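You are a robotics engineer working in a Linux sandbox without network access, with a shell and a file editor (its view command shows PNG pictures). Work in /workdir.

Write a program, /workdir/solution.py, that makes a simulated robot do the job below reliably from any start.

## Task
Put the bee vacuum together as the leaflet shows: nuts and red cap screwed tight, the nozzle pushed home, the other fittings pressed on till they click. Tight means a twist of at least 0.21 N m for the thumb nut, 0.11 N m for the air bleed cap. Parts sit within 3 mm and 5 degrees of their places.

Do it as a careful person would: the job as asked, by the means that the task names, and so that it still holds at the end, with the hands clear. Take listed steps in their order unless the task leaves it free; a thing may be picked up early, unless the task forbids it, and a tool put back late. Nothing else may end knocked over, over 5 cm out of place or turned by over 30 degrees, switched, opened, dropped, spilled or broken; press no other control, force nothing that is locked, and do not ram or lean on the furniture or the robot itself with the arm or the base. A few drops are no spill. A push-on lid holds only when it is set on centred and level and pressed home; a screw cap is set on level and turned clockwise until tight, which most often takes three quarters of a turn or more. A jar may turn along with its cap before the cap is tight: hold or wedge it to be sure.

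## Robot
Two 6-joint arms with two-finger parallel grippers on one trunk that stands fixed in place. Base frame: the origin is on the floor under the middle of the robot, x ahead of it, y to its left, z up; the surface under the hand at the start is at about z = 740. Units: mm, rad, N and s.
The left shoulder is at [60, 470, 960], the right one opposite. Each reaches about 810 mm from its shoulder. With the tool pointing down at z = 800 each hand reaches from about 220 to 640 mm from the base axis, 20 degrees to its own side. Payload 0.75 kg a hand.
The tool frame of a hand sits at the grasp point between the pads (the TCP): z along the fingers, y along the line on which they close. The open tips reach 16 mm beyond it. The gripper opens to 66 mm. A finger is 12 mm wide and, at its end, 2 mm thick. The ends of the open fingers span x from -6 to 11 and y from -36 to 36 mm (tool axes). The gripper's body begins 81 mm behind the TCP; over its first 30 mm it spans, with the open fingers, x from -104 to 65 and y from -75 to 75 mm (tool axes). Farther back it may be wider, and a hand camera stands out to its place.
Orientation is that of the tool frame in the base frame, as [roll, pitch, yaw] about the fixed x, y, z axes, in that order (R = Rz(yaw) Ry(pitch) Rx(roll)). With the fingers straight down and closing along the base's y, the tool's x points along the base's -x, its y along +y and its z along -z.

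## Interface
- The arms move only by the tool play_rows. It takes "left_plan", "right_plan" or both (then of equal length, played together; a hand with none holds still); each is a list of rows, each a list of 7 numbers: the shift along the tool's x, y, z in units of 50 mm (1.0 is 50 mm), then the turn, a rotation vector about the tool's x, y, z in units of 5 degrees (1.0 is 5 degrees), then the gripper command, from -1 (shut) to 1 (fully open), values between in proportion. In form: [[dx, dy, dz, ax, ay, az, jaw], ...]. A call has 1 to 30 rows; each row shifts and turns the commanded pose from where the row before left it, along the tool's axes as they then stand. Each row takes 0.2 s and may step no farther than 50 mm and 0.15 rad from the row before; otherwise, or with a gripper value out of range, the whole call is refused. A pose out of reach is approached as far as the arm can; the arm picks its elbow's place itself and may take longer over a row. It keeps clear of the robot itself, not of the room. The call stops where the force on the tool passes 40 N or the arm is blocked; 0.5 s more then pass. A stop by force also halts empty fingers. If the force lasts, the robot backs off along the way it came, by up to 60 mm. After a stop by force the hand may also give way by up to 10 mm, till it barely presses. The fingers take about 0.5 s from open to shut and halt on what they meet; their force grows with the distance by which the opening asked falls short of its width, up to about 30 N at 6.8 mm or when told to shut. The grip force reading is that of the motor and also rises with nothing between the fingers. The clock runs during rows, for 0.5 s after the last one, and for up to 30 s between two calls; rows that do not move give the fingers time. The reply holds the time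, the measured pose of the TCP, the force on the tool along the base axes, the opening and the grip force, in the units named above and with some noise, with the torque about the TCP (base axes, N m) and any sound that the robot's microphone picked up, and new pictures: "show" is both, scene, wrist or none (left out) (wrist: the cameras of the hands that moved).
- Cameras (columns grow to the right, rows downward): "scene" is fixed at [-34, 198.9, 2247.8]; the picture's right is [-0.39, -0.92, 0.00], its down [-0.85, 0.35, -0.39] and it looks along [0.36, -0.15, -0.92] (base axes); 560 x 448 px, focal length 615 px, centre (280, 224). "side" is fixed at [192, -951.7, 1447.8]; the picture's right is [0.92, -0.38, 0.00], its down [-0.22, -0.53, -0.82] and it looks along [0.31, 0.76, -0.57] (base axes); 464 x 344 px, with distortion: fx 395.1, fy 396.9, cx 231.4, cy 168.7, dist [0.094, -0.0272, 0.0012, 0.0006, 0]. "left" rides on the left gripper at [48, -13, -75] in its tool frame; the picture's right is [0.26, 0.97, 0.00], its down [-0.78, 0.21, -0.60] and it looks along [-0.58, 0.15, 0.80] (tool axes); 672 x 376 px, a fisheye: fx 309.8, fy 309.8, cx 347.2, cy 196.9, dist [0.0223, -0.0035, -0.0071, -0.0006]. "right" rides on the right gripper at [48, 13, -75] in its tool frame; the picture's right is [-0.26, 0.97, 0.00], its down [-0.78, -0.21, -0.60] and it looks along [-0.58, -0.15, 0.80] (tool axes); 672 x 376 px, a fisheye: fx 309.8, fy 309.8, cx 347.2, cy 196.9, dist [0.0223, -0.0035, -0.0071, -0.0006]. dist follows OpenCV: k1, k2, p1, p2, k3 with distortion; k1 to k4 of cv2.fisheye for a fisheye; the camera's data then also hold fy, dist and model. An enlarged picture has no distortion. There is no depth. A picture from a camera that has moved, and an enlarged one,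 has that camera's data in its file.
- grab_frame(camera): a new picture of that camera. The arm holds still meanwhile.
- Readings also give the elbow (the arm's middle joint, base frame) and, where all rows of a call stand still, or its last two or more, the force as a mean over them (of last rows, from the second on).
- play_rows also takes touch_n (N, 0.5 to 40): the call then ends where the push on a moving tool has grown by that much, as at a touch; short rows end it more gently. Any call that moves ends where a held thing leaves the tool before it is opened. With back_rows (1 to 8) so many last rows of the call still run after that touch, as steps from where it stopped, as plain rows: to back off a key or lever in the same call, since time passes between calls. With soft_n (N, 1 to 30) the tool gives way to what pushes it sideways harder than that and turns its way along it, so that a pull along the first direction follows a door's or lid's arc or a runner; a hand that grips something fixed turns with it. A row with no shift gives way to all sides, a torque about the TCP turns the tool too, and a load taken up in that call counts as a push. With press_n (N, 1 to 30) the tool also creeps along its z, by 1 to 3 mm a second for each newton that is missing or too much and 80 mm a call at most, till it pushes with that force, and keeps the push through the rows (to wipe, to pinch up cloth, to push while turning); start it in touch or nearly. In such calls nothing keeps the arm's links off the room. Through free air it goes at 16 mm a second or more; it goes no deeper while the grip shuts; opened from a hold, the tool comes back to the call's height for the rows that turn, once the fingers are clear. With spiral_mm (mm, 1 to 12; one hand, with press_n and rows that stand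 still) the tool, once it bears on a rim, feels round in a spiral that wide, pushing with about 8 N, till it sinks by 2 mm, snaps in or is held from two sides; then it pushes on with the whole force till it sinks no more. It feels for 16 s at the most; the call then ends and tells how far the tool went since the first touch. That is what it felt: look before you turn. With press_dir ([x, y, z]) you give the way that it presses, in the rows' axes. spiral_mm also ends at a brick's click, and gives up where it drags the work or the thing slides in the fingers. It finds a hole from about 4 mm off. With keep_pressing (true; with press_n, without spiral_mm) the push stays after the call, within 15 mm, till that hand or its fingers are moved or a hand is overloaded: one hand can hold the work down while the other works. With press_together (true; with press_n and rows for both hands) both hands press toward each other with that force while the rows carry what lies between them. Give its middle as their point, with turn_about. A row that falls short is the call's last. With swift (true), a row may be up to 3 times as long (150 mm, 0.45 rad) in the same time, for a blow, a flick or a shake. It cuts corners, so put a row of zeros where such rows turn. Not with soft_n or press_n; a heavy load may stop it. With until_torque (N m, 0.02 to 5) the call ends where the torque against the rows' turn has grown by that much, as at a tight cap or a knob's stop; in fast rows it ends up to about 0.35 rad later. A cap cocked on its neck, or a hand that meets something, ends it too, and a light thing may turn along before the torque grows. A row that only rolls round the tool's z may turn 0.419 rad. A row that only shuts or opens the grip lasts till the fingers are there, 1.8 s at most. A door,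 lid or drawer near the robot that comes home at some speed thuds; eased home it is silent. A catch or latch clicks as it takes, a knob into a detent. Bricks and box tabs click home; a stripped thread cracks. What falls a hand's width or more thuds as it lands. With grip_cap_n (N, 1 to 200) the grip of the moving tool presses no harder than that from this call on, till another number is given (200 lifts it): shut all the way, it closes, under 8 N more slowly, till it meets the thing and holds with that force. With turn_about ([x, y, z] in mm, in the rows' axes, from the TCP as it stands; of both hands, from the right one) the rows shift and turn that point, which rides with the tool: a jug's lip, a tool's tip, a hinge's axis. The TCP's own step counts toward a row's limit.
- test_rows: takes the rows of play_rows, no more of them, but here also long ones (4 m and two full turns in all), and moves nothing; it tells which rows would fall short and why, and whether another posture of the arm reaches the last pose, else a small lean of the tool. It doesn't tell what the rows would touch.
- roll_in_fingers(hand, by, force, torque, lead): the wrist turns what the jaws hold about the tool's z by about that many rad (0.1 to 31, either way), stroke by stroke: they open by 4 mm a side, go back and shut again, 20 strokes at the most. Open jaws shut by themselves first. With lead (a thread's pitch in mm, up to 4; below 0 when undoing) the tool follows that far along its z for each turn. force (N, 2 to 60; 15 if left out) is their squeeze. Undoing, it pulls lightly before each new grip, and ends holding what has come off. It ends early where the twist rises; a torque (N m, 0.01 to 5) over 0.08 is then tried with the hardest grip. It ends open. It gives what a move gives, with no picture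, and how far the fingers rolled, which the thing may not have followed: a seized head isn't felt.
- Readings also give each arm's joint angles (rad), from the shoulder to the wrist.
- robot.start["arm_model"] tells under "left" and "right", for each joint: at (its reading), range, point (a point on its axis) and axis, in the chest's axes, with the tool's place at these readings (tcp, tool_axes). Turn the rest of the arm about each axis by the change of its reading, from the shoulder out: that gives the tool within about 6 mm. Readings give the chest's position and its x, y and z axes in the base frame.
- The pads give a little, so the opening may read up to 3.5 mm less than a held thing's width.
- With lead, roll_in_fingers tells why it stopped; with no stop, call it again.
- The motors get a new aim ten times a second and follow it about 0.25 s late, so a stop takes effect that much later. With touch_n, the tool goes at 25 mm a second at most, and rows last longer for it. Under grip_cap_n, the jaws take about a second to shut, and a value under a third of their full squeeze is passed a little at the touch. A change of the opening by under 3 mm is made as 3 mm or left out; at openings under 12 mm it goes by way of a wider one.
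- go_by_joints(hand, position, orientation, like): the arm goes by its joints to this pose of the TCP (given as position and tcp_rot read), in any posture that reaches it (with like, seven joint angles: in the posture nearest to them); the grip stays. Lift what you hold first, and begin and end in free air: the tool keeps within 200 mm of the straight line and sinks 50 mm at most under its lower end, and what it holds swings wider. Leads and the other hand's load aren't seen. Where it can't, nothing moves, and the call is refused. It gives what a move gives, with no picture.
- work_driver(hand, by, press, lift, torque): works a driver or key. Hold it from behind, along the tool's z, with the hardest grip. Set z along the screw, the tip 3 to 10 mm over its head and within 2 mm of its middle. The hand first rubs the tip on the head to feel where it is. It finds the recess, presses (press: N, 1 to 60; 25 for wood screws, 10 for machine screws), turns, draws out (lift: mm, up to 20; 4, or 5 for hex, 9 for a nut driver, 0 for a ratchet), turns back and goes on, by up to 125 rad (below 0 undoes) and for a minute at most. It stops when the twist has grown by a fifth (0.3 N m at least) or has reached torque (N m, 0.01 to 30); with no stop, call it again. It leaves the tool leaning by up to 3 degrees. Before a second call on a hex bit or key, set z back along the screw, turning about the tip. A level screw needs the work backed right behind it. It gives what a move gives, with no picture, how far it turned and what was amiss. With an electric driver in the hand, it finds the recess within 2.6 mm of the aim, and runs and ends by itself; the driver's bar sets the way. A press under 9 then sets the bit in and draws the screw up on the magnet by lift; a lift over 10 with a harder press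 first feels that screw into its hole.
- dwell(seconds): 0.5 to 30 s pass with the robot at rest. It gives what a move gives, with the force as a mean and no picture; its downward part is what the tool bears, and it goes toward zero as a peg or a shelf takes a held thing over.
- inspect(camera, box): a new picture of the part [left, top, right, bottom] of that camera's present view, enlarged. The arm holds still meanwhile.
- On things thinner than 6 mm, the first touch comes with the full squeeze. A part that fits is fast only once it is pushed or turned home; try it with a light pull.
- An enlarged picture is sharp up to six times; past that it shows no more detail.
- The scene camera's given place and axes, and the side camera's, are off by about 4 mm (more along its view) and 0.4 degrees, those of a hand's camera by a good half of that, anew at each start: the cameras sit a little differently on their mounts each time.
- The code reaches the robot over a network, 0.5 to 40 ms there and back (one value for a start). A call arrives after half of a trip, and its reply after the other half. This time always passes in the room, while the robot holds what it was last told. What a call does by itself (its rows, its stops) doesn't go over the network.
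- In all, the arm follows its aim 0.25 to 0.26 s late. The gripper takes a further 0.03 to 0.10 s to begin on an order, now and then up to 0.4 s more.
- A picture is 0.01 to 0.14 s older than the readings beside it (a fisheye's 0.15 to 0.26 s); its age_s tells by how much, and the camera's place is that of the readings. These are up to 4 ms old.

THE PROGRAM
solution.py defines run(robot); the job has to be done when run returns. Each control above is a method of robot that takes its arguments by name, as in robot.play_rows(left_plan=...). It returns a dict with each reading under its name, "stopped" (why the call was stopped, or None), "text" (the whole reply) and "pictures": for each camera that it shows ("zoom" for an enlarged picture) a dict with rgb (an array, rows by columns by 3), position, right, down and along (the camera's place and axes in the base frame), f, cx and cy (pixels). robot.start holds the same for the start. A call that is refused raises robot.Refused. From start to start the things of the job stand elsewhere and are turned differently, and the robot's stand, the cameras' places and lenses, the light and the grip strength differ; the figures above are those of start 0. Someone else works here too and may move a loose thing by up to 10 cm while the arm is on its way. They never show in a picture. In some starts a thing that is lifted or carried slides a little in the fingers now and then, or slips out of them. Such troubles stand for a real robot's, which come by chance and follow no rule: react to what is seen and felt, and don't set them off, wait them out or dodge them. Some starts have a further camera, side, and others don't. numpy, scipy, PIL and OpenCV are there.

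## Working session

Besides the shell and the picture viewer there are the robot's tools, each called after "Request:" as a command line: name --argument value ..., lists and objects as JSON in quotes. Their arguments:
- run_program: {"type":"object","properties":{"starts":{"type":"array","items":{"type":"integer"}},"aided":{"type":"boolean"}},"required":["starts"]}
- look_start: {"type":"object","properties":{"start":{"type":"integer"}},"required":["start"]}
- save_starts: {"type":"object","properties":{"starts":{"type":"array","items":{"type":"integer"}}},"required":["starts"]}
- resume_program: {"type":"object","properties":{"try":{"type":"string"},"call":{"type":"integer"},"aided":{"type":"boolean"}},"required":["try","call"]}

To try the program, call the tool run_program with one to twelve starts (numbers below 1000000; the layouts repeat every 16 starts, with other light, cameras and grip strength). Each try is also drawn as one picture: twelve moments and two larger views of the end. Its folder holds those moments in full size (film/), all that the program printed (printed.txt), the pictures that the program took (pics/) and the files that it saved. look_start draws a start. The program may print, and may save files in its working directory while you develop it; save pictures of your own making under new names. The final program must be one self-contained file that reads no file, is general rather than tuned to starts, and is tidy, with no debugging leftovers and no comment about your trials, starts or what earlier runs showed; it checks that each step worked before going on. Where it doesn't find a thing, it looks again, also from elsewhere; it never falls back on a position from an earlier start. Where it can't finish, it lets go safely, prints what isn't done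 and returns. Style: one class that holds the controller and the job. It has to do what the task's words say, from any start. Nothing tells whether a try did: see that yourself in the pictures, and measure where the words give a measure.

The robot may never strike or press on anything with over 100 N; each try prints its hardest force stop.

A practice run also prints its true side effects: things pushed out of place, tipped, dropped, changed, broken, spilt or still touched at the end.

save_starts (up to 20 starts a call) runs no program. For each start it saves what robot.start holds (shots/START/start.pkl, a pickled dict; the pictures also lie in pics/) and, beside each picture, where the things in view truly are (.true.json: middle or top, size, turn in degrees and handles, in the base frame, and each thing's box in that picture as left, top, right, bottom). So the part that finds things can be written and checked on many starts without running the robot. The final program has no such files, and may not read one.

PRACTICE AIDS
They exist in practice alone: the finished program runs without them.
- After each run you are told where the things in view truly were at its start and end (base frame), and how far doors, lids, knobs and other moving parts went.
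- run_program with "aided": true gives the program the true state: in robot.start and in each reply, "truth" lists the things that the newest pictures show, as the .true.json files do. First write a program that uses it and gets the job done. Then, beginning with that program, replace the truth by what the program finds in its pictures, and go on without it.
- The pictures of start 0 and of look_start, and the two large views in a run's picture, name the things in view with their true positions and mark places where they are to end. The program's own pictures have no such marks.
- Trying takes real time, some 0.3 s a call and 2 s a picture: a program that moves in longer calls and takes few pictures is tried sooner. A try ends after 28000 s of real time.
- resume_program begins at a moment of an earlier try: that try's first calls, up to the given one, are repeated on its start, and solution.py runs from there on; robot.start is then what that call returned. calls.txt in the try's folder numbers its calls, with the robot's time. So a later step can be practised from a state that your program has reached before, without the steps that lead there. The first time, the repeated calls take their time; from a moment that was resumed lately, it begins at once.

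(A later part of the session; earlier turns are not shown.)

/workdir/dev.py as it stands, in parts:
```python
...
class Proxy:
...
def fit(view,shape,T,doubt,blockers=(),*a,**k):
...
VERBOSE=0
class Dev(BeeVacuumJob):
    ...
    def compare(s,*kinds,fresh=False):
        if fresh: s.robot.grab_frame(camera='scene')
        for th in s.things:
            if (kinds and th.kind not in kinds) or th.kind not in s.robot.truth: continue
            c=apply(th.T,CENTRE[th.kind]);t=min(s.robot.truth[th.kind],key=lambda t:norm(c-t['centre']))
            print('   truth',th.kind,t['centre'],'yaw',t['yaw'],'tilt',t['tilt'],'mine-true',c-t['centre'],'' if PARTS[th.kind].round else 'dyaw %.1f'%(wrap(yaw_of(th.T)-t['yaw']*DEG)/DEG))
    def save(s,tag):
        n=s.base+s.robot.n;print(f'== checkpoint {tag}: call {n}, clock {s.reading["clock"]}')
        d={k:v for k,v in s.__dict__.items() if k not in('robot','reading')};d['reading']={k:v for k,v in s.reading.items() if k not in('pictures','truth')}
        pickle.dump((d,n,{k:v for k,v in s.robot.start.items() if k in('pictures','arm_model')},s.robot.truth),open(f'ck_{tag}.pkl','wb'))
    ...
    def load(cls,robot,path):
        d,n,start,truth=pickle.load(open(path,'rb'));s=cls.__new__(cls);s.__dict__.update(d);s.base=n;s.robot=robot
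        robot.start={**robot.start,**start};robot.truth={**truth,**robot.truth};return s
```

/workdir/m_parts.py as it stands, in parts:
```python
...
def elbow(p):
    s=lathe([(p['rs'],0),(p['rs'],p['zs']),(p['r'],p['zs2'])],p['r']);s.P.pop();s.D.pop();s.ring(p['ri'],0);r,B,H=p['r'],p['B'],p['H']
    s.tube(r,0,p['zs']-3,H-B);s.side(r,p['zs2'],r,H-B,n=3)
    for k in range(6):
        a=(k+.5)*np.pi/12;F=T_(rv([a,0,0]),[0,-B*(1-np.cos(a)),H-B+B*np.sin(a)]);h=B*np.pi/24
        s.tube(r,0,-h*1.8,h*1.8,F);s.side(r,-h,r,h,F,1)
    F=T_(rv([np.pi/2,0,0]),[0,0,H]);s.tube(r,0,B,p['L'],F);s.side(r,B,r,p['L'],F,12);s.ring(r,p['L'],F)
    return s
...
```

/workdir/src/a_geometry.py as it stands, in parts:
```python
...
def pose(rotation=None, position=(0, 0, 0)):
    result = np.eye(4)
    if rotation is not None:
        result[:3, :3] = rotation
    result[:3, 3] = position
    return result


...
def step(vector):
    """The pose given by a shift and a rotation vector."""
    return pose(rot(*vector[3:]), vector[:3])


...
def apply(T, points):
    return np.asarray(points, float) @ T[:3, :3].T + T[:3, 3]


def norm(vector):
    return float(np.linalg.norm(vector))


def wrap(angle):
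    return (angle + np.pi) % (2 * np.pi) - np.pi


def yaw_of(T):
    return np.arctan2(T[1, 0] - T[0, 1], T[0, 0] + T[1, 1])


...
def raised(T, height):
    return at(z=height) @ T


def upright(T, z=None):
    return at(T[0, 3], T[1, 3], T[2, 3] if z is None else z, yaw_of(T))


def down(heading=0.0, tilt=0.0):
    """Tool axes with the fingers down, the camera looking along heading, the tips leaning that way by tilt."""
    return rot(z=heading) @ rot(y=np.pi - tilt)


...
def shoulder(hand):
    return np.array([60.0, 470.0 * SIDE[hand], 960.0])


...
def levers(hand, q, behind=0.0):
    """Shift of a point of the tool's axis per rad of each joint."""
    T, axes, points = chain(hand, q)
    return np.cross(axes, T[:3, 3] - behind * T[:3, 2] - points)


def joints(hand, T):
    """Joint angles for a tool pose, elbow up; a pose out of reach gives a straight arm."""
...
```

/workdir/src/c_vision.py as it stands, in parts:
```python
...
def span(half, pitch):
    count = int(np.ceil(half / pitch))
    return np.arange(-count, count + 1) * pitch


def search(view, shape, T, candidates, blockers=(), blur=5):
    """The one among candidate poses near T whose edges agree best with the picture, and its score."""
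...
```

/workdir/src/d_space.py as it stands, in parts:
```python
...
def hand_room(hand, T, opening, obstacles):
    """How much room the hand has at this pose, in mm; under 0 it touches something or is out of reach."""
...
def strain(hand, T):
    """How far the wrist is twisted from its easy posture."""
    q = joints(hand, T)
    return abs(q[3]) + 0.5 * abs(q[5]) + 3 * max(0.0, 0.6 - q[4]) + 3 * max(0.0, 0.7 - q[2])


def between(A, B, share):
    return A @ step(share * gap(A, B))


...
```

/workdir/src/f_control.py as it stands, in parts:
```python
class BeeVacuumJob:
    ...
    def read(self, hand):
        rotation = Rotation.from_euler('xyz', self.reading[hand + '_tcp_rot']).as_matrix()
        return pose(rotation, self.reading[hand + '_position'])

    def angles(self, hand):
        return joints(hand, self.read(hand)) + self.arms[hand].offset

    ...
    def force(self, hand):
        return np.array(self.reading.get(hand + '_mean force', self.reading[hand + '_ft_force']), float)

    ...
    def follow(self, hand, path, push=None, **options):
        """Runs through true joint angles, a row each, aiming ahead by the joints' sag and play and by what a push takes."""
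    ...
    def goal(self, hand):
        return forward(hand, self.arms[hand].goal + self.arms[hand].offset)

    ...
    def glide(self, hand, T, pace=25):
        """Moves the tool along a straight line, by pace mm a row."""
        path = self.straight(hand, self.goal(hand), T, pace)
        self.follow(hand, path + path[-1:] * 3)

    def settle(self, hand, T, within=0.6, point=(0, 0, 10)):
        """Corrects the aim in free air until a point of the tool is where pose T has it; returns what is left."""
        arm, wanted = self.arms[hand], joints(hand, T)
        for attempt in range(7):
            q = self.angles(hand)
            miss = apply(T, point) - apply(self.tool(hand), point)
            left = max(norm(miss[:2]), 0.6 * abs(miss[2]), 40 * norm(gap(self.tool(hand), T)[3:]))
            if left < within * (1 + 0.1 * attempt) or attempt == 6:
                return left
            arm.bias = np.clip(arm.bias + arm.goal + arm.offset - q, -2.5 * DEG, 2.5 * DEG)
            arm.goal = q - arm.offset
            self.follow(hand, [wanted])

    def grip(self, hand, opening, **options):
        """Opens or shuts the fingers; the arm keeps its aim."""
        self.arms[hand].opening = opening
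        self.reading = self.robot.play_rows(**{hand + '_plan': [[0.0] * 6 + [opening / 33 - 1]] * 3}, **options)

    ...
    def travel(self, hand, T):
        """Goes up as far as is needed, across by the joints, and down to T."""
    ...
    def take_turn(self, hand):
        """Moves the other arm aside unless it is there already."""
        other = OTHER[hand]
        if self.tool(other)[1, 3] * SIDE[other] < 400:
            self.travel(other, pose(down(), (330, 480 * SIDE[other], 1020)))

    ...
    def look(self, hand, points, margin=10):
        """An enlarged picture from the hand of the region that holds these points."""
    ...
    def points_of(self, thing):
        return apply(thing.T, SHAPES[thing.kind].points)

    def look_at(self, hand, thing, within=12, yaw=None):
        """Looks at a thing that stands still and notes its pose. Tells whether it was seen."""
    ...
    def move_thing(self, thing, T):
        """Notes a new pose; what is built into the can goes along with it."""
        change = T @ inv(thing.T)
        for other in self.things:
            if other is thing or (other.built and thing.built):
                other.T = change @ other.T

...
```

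View /workdir/v/b.png

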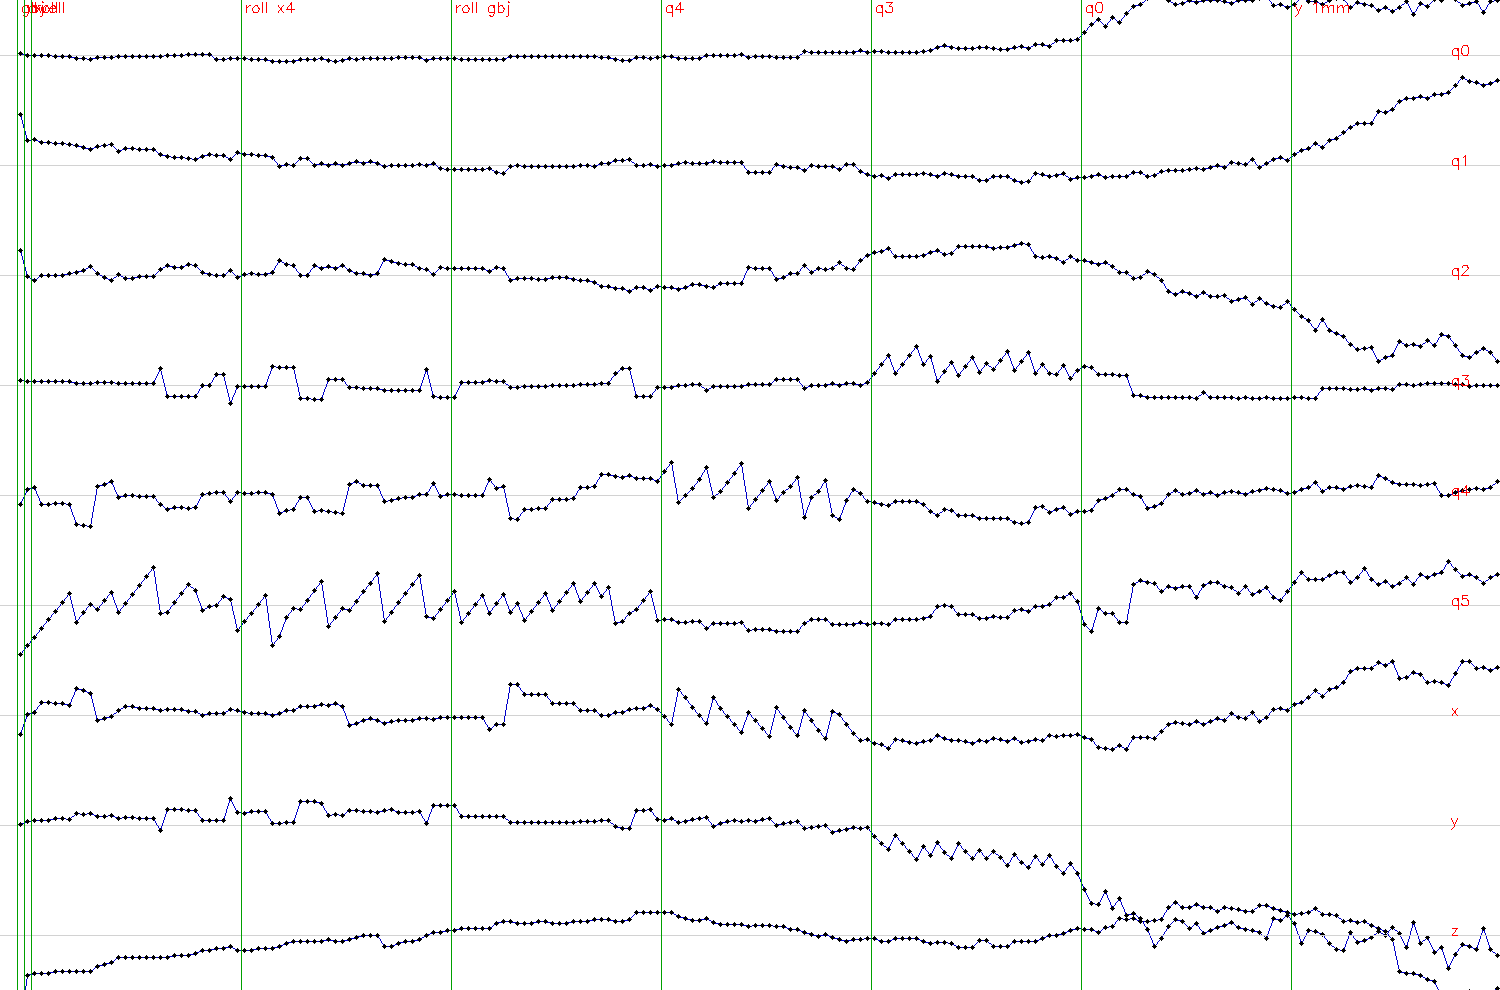

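```bash
cd /workdir
python3 - <<'E'
p='/workdir/src/f_control.py';s=open(p).read()
a=s.index("    def settle(");b=s.index("    def grip(")
s=s[:a]+'''    def settle(self, hand, T, within=0.6, point=(3, 0, 10), height=1.2):
        """Corrects the aim in free air until a point of the tool is where pose T has it; returns what is left.

        The wrist joints stick and slip, so the last millimetres are left to the waist, the elbow and the shoulder."""
        arm = self.arms[hand]
        for attempt in range(10):
            q, tool = self.angles(hand), self.tool(hand)
            miss, askew = apply(T, point) - apply(tool, point), norm(gap(tool, T)[3:])
            slack = 1 + 0.08 * attempt
            if norm(miss[:2]) < within * slack and abs(miss[2]) < height * slack and askew < 1.2 * DEG:
                break
            change = joints(hand, T) - q
            if norm(miss) < 4 and askew < 0.9 * DEG:
                used = [0, 1, 2] if abs(miss[2]) > 0.8 * height else [0, 2]
                weights = np.array([1, 1, 0.15])
                change = np.zeros(6)
                change[used] = np.linalg.lstsq((levers(hand, q)[used] * weights).T, miss * weights, rcond=None)[0]
                change[abs(change) < 0.04 * DEG] = 0
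            self.follow(hand, [arm.goal + arm.offset + change])
        wanted = joints(hand, T) - arm.offset
        arm.bias, arm.goal = np.clip(arm.bias + arm.goal - wanted, -2.5 * DEG, 2.5 * DEG), wanted
        return norm((apply(T, point) - apply(self.tool(hand), point))[:2])

    def press(self, hand, T, force, direction=(0, 0, -1), beyond=4.0):
        """Goes along a line towards pose T and on until it pushes with this force. Returns how far it is short of T."""
        direction, push = np.array(direction, float), 0.0
        rest = -self.force(hand) @ direction
        depth = (self.tool(hand)[:3, 3] - T[:3, 3]) @ direction
        for _ in range(40):
            lead = 2.0 if push else max(2.0, -0.4 * depth)
            self.follow(hand, [joints(hand, pose(None, direction * (depth + lead)) @ T)] * 2, direction * push)
            before, depth = depth, (self.tool(hand)[:3, 3] - T[:3, 3]) @ direction
            felt = -self.force(hand) @ direction - rest
            self.trace(hand, T, depth, push, felt)
            if depth > beyond or (depth - before < 0.7 and (felt > force or push > 1.5 * force)):
                break
            if depth - before < 0.7:
                push += np.clip(0.8 * (force - felt), 2, 8)
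        self.follow(hand, [joints(hand, pose(None, direction * depth) @ T)] * 2)
        return -depth

    def trace(self, *details):
        pass

'''+s[b:]
open(p,'w').write(s)
E
cat > src/g_handling.py <<'E'

    # ------------------------------------------------------------ planning grasps

    def grasps(self, thing, tilt):
        """Tool poses, in the thing's axes, that take it with the fingers leaning by tilt."""
        spec = PARTS[thing.kind]
        height = spec.pinch - 6 + 6 * np.cos(tilt) + 5.5 * np.sin(tilt)
        headings = [0] if spec.round else np.arange(0, 180, 90) if thing.kind == 'battery' else np.arange(0, 360, 15)
        return [pose(down(heading * DEG, tilt), (0, side * spec.wall, height)) @ inv(PINCH)
                for heading in headings for side in ((1, -1) if spec.wall else (1,))]

    def alike(self, thing, T):
        """The poses in which the thing looks and fits as at pose T."""
        turns = np.arange(0, 360, 15) if PARTS[thing.kind].round else (0, 180) if thing.kind == 'battery' else (0,)
        return [T @ at(yaw=turn * DEG) for turn in turns]

    def merit(self, hand, T, opening, obstacles, lift):
        """How well the hand works at pose T and up to lift above it; under 0 it can't."""
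        room = hand_room(hand, T, opening, obstacles)
        if room > 0:
            room = min(room, hand_room(hand, raised(T, lift), opening, obstacles))
        return room if room < 4 else 4 + (min(room, 25) - 3) * np.exp(-0.5 * strain(hand, T))

    def plan(self, thing, places, lift, hands=HANDS, tilts=(0, 12, 24, 34, 44), least=7):
        """The hand, grasp and poses by which the thing best gets to one of the places, or None."""
        spec, obstacles, plans = PARTS[thing.kind], self.obstacles(thing), []
        for tilt in tilts:
            for hand in hands:
                for grasp in self.grasps(thing, tilt * DEG):
                    take, start = max(((self.merit(hand, T @ grasp, self.opening_for(thing, grasp), obstacles, 25), T)
                                       for T in self.alike(thing, thing.T)), key=lambda option: option[0])
                    if take < least:
                        continue
                    put, end = max(((self.merit(hand, T @ grasp, self.width_for(thing, grasp) + 7, obstacles, lift), T)
                                    for place in places for T in self.alike(thing, place)), key=lambda option: option[0])
                    if put >= least:
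                        plans.append(Record(hand=hand, grasp=grasp, start=start, end=end, tilt=tilt,
                                            merit=min(take, put) + 0.2 * (take + put) - 0.3 * tilt))
        return max(plans, key=lambda plan: plan.merit, default=None)

    def width_for(self, thing, grasp):
        return 46 if thing.kind == 'battery' and abs(grasp[1, 1]) > 0.7 else PARTS[thing.kind].width

    def opening_for(self, thing, grasp):
        return min(66, self.width_for(thing, grasp) + 22)

    # ------------------------------------------------------------ taking and placing

    def approach(self, hand, thing, grasp, opening, clear):
        """Brings the open fingers round a thing, looking twice on the way; clear is how far back they are free of it."""
        self.take_turn(hand)
        self.arms[hand].opening = opening
        self.travel(hand, thing.T @ grasp @ at(z=-clear - 45))
        if not self.look_at(hand, thing, 25):
            raise RuntimeError(f'the {thing.kind} is not where it was seen')
        self.glide(hand, thing.T @ grasp @ at(z=-clear))
        if not self.look_at(hand, thing, 6):
            raise RuntimeError(f'the {thing.kind} is not where it was seen')
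        self.settle(hand, thing.T @ grasp @ at(z=-clear), 1.5, height=2.5)
        self.glide(hand, thing.T @ grasp, 12)
        self.settle(hand, thing.T @ grasp, 0.9, height=0.9)

    def take(self, hand, thing, grasp):
        arm, width = self.arms[hand], self.width_for(thing, grasp)
        clear = (SHAPES[thing.kind].high[2] - grasp[2, 3] + 16 + 8) / -grasp[2, 2]
        self.approach(hand, thing, grasp, self.opening_for(thing, grasp), min(clear, 60))
        self.grip(hand, 0)
        if not width - 6 < self.width(hand) < width + 3:
            raise RuntimeError(f'the fingers shut to {self.width(hand)} mm on the {thing.kind}')
        arm.held, arm.grasp = thing, inv(thing.T) @ self.tool(hand)
        arm.grasp = pose(None, (grasp[:3, 3] - arm.grasp[:3, 3]) @ grasp[:3, 1] * grasp[:3, 1]) @ arm.grasp
        self.glide(hand, raised(self.goal(hand), 25), 10)
        self.check_hold(hand)

    def check_hold(self, hand, view=None):
        """Sees how the held thing sits in the fingers."""
        arm = self.arms[hand]
        thing, shape = arm.held, SHAPES[arm.held.kind]
        thing.T = self.tool(hand) @ inv(arm.grasp)
        view = view or self.look(hand, self.points_of(thing), 6)
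        T = view.tool @ inv(arm.grasp)
        pinch = view.tool @ PINCH
        slides = [pinch @ step((x, 0, z, 0, swing, 0)) @ inv(pinch) @ T for x in span(5, 1) for z in span(5, 1)
                  for swing in span(12, 2) * DEG]
        T, _ = search(view, shape, T, np.array(slides), [view.fingers])
        found = fit(view, shape, T, (2, 2, 2, 0.05, 0.05, 0.05), [view.fingers])
        if found.share < GOOD_SHARE:
            raise RuntimeError(f'the {thing.kind} is not seen in the fingers')
        arm.grasp, thing.T = inv(found.T) @ view.tool, found.T

    def let_go(self, hand, opening=None, rise=40):
        arm = self.arms[hand]
        if arm.held:
            arm.held.T = self.tool(hand) @ inv(arm.grasp)
        arm.held = None
        self.grip(hand, min(66, self.width(hand) + 14) if opening is None else opening)
        self.glide(hand, self.goal(hand) @ at(z=-rise), 14)

    def carry_to(self, hand, end, entry):
        """Brings the held part to just over its seat on the can; entry: from how far above it may touch. Returns the tool's pose there."""
        arm, can = self.arms[hand], self.thing('can')
        seat = inv(can.T) @ end
        self.travel(hand, raised(end @ arm.grasp, entry + 22))
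        for above in (entry + 8, entry + 2):
            self.check_hold(hand)
            self.look_at_can(hand)
            self.glide(hand, raised(can.T @ seat @ arm.grasp, above), 8)
        self.settle(hand, raised(can.T @ seat @ arm.grasp, above), 0.5, apply(inv(arm.grasp), (0, 0, 0)))
        return can.T @ seat @ arm.grasp

    def look_at_can(self, hand):
        plate = self.thing('plate')
        return self.look_at(hand, plate if plate.built else self.thing('can'), 5)

    # ------------------------------------------------------------ moving the can

    def can_path(self, target):
        start = self.thing('can').T
        shift, turn = target[:3, 3] - start[:3, 3], wrap(yaw_of(target) - yaw_of(start))
        count = 2 + int(max(norm(shift), 100 * abs(turn)) / 15)
        return [pose(None, s * shift) @ start @ at(yaw=s * turn) for s in np.linspace(0, 1, count)]

    def move_can(self, target):
        """Slides the can over the table by its lugs, in as many pulls as it takes."""
        can = self.thing('can')
        for _ in range(6):
            way = gap(can.T, target)
            if norm(way[:3]) < 10 and abs(way[5]) < 8 * DEG:
                return
            path, options = self.can_path(target), []
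            obstacles = self.obstacles(*[thing for thing in self.things if thing.built])
            for hand in HANDS:
                for lug in LUGS:
                    for heading, tilt in ((0, 0), (180, 0), (180, 25), (180, 50)):
                        grasp = lug @ pose(down(heading * DEG, tilt * DEG), (3, 0, 110)) @ inv(PINCH)
                        merits, last = [], joints(hand, can.T @ grasp)
                        for T in path:
                            merit, q = self.merit(hand, T @ grasp, 46, obstacles, 40), joints(hand, T @ grasp)
                            if merit < 6 or abs(q - last).max() > 1:
                                break
                            merits.append(merit)
                            last = q
                        if len(merits) > 1:
                            options.append((len(merits) + min(merits) / 30 - tilt / 200, len(merits), hand, grasp))
            if not options:
                break
            _, count, hand, grasp = max(options, key=lambda option: option[0])
            end = path[count - 1]
            self.approach(hand, can, grasp, 46, 42)
            self.grip(hand, 0)
            grasp = inv(can.T) @ self.goal(hand)
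            poses = self.can_path(end)
            self.follow(hand, [joints(hand, between(A, B, s) @ grasp) for A, B in zip(poses, poses[1:]) for s in (0.5, 1)])
            self.move_thing(can, upright(self.tool(hand) @ inv(grasp), TABLE))
            self.let_go(hand, 46, 90)
            if not self.look_at(hand, can, 30, 0.3):
                raise RuntimeError('the can is not where it was put')
        raise RuntimeError('the can could not be brought to its place')
E
python3 - <<'E'
p='/workdir/dev.py';s=open(p).read()
s=s.replace("    def save(s,tag):","""    def trace(s,h,T,depth,push,felt):
        if VERBOSE: print('     press depth %.1f push %.0f felt %.1f F'%(depth,push,felt),s.force(h),'side',(s.tool(h)[:2,3]-T[:2,3]),'w',s.width(h))
    def settle(s,h,T,*a,**k):
        n=s.robot.n;r=super().settle(h,T,*a,**k)
        if VERBOSE: print('    settle',s.robot.n-n,'left %.2f'%r)
        return r
    def plan(s,*a,**k):
        t=time.time();p=super().plan(*a,**k)
        print('  plan',a[0].kind,p and (p.hand,p.tilt,round(p.merit,1),p.end[:2,3]),'%.1fs'%(time.time()-t));return p
    def snap(s,tag,P=None,r=130,cams=('side','scene')):
        P=s.thing('can').T[:3,3]+[0,0,130] if P is None else P
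        for cam in cams:
            c=s.robot.start['pictures'].get(cam)
            if c is None: continue
            d=P-c['position'];z=d@c['along'];u=c['cx']+c['f']*(d@c['right'])/z;v=c['cy']+c['f']*(d@c['down'])/z;k=c['f']*r/z;H,W=c['rgb'].shape[:2]
            p=s.robot.inspect(camera=cam,box=[int(max(0,u-k)),int(max(0,v-k)),int(min(W,u+k)),int(min(H,v+k))])['pictures']['zoom'];os.makedirs('ov',exist_ok=True);cv2.imwrite(f'ov/s_{tag}_{cam}.jpg',p['rgb'][...,::-1])
    def save(s,tag):""")
open(p,'w').write(s)
E
cat > solution.py <<'E'
exec(open('/workdir/dev.py').read())
def run(robot):
    global VERBOSE
    s=Dev.load(Proxy(robot),'/workdir/runs/009_start4/ck_cal.pkl');VERBOSE=1
    can=s.thing('can');s.move_can(at(370,-50,TABLE,-150*DEG));s.compare('can',fresh=True);s.save('moved')
    for kind,entry in(('cage',118),('cage top',10)):
        th=s.thing(kind);p=s.plan(th,[can.T@PARTS[kind].seat],entry+22);th.T=p.start
        s.take(p.hand,th,p.grasp);print('width',s.width(p.hand),'grasp',gap(p.grasp,s.arms[p.hand].grasp))
        T=s.carry_to(p.hand,p.end,entry);s.snap(kind+'1')
        if entry>50: s.glide(p.hand,raised(T,15),12)
        print('short',s.press(p.hand,T,6 if kind=='cage' else 20,beyond=8));s.snap(kind+'2')
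        s.let_go(p.hand,s.width(p.hand)+8,60);th.built=True;s.compare(kind,'can',fresh=True);s.save(kind)
E
```

```text
(no output)
```

Request:
resume_program --try "009_start4" --call 35 --aided true

```text
start 4: the program crashed; ended at 207 s after 75 calls; force stops 0; side effects: none; picture: runs/013_start4/film.png
truly, at the start (base frame, mm): vacuum can middle [392.0, -127.0, 808.0], turned -173.0 degrees; mesh catch cage middle [659.0, 71.0, 790.0], turned -175.0 degrees; seal ring middle [392.0, 157.0, 744.0], turned -83.0 degrees; vacuum top plate middle [388.0, -362.0, 753.0], turned -87.0 degrees; fan filter middle [411.0, 303.0, 749.0], turned 109.0 degrees; suction nozzle middle [450.0, -534.0, 765.0], turned -90.0 degrees; catch cage top middle [570.0, 236.0, 751.0], turned -72.0 degrees; thumb nut middle [527.0, 50.0, 748.0], turned 92.0 degrees; thumb nut middle [456.0, 396.0, 748.0], turned -51.0 degrees; thumb nut middle [268.0, 64.0, 748.0], turned -101.0 degrees; air bleed cap middle [554.0, 350.0, 748.0], turned -16.0 degrees; fan motor middle [684.0, -578.0, 777.0], turned 127.0 degrees; exhaust muffler middle [356.0, -574.0, 753.0], turned -10.0 degrees; battery pack middle [583.0, -134.0, 765.0], turned -6.0 degrees; inlet elbow middle [524.0, -667.0, 761.0], turned 33.0 degrees
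truly, at the end (base frame, mm): vacuum can middle [386.0, -84.0, 808.0], turned -155.0 degrees; mesh catch cage middle [659.0, 71.0, 790.0], turned -175.0 degrees; seal ring middle [392.0, 157.0, 744.0], turned -83.0 degrees; vacuum top plate middle [388.0, -362.0, 753.0], turned -87.0 degrees; fan filter middle [411.0, 303.0, 749.0], turned 109.0 degrees; suction nozzle middle [450.0, -534.0, 765.0], turned -90.0 degrees; catch cage top middle [570.0, 236.0, 751.0], turned -72.0 degrees; thumb nut middle [527.0, 50.0, 748.0], turned 92.0 degrees; thumb nut middle [456.0, 396.0, 748.0], turned -51.0 degrees; thumb nut middle [268.0, 64.0, 748.0], turned -101.0 degrees; air bleed cap middle [554.0, 350.0, 748.0], turned -16.0 degrees; fan motor middle [684.0, -578.0, 777.0], turned 127.0 degrees; exhaust muffler middle [356.0, -574.0, 753.0], turned -10.0 degrees; battery pack middle [583.0, -134.0, 765.0], turned -6.0 degrees; inlet elbow middle [524.0, -667.0, 761.0], turned 33.0 degrees
    fit ov000 can share 0.81 n 141 moved [-0.43  0.73 -0.09  0.1   0.    0.08]
    fit ov001 can share 0.75 n 97 moved [ 0.54  1.14  0.23  0.07  0.04 -0.97]
    settle 1 left 0.92
    settle 2 left 0.76
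    fit ov002 can share 0.78 n 147 moved [ 0.54 -0.37 -0.17  0.05  0.04  0.3 ]
    fit ov003 can share 0.78 n 138 moved [ 0.06  0.2  -0.21  0.06 -0.   -0.04]
    fit ov004 can share 0.77 n 101 moved [ 0.05 -0.07  0.15  0.1   0.11  0.02]
    settle 0 left 1.19
    settle 1 left 0.39
    fit ov005 can share 0.76 n 142 moved [ 0.29  0.31 -0.24  0.06  0.05 -0.5 ]
    fit ov006 can share 0.79 n 144 moved [ 0.08  0.22 -0.05  0.08  0.01  0.  ]
    fit ov007 can share 0.77 n 98 moved [ 0.07 -0.23  0.02  0.12  0.08  0.04]
    settle 0 left 0.80
    settle 0 left 0.81
    fit ov008 can share 0.78 n 146 moved [-0.77  0.4  -0.15  0.07  0.04  0.57]
    fit ov009 can share 0.76 n 139 moved [ 0.28  0.26 -0.19  0.07 -0.01 -0.03]
    fit ov010 can share 0.77 n 100 moved [-0.04 -0.1  -0.07  0.11  0.09  0.  ]
    settle 0 left 0.54
    settle 5 left 0.56
    fit ov011 can share 0.75 n 144 moved [-0.34  0.54 -0.11  0.06  0.04  0.46]
    fit ov012 can share 0.76 n 132 moved [-0.06  0.01 -0.22  0.06 -0.    0.01]
    fit ov013 can share 0.80 n 101 moved [ 0.14 -0.26  0.09  0.11  0.11 -0.05]
    settle 0 left 1.16
    settle 6 left 1.18
    fit ov014 can share 0.78 n 146 moved [-0.56  1.   -0.21  0.07  0.05  0.3 ]
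    fit ov015 can share 0.76 n 136 moved [ 0.11  0.   -0.21  0.08  0.03 -0.03]
    fit ov016 can share 0.78 n 100 moved [ 0.33 -0.21  0.27  0.13  0.07  0.04]
    settle 0 left 0.73
    settle 0 left 0.38
    fit ov017 can share 0.75 n 140 moved [-1.19  0.55 -0.22  0.06  0.04  0.44]
Traceback (most recent call last):
  File "solution.py", line 5, in run
    can=s.thing('can');s.move_can(at(370,-50,TABLE,-150*DEG));s.compare('can',fresh=True);s.save('moved')
                       ~~~~~~~~~~^^^^^^^^^^^^^^^^^^^^^^^^^^^^
  File "/workdir/job.py", line 1023, in move_can
RuntimeError: the can could not be brought to its place
```

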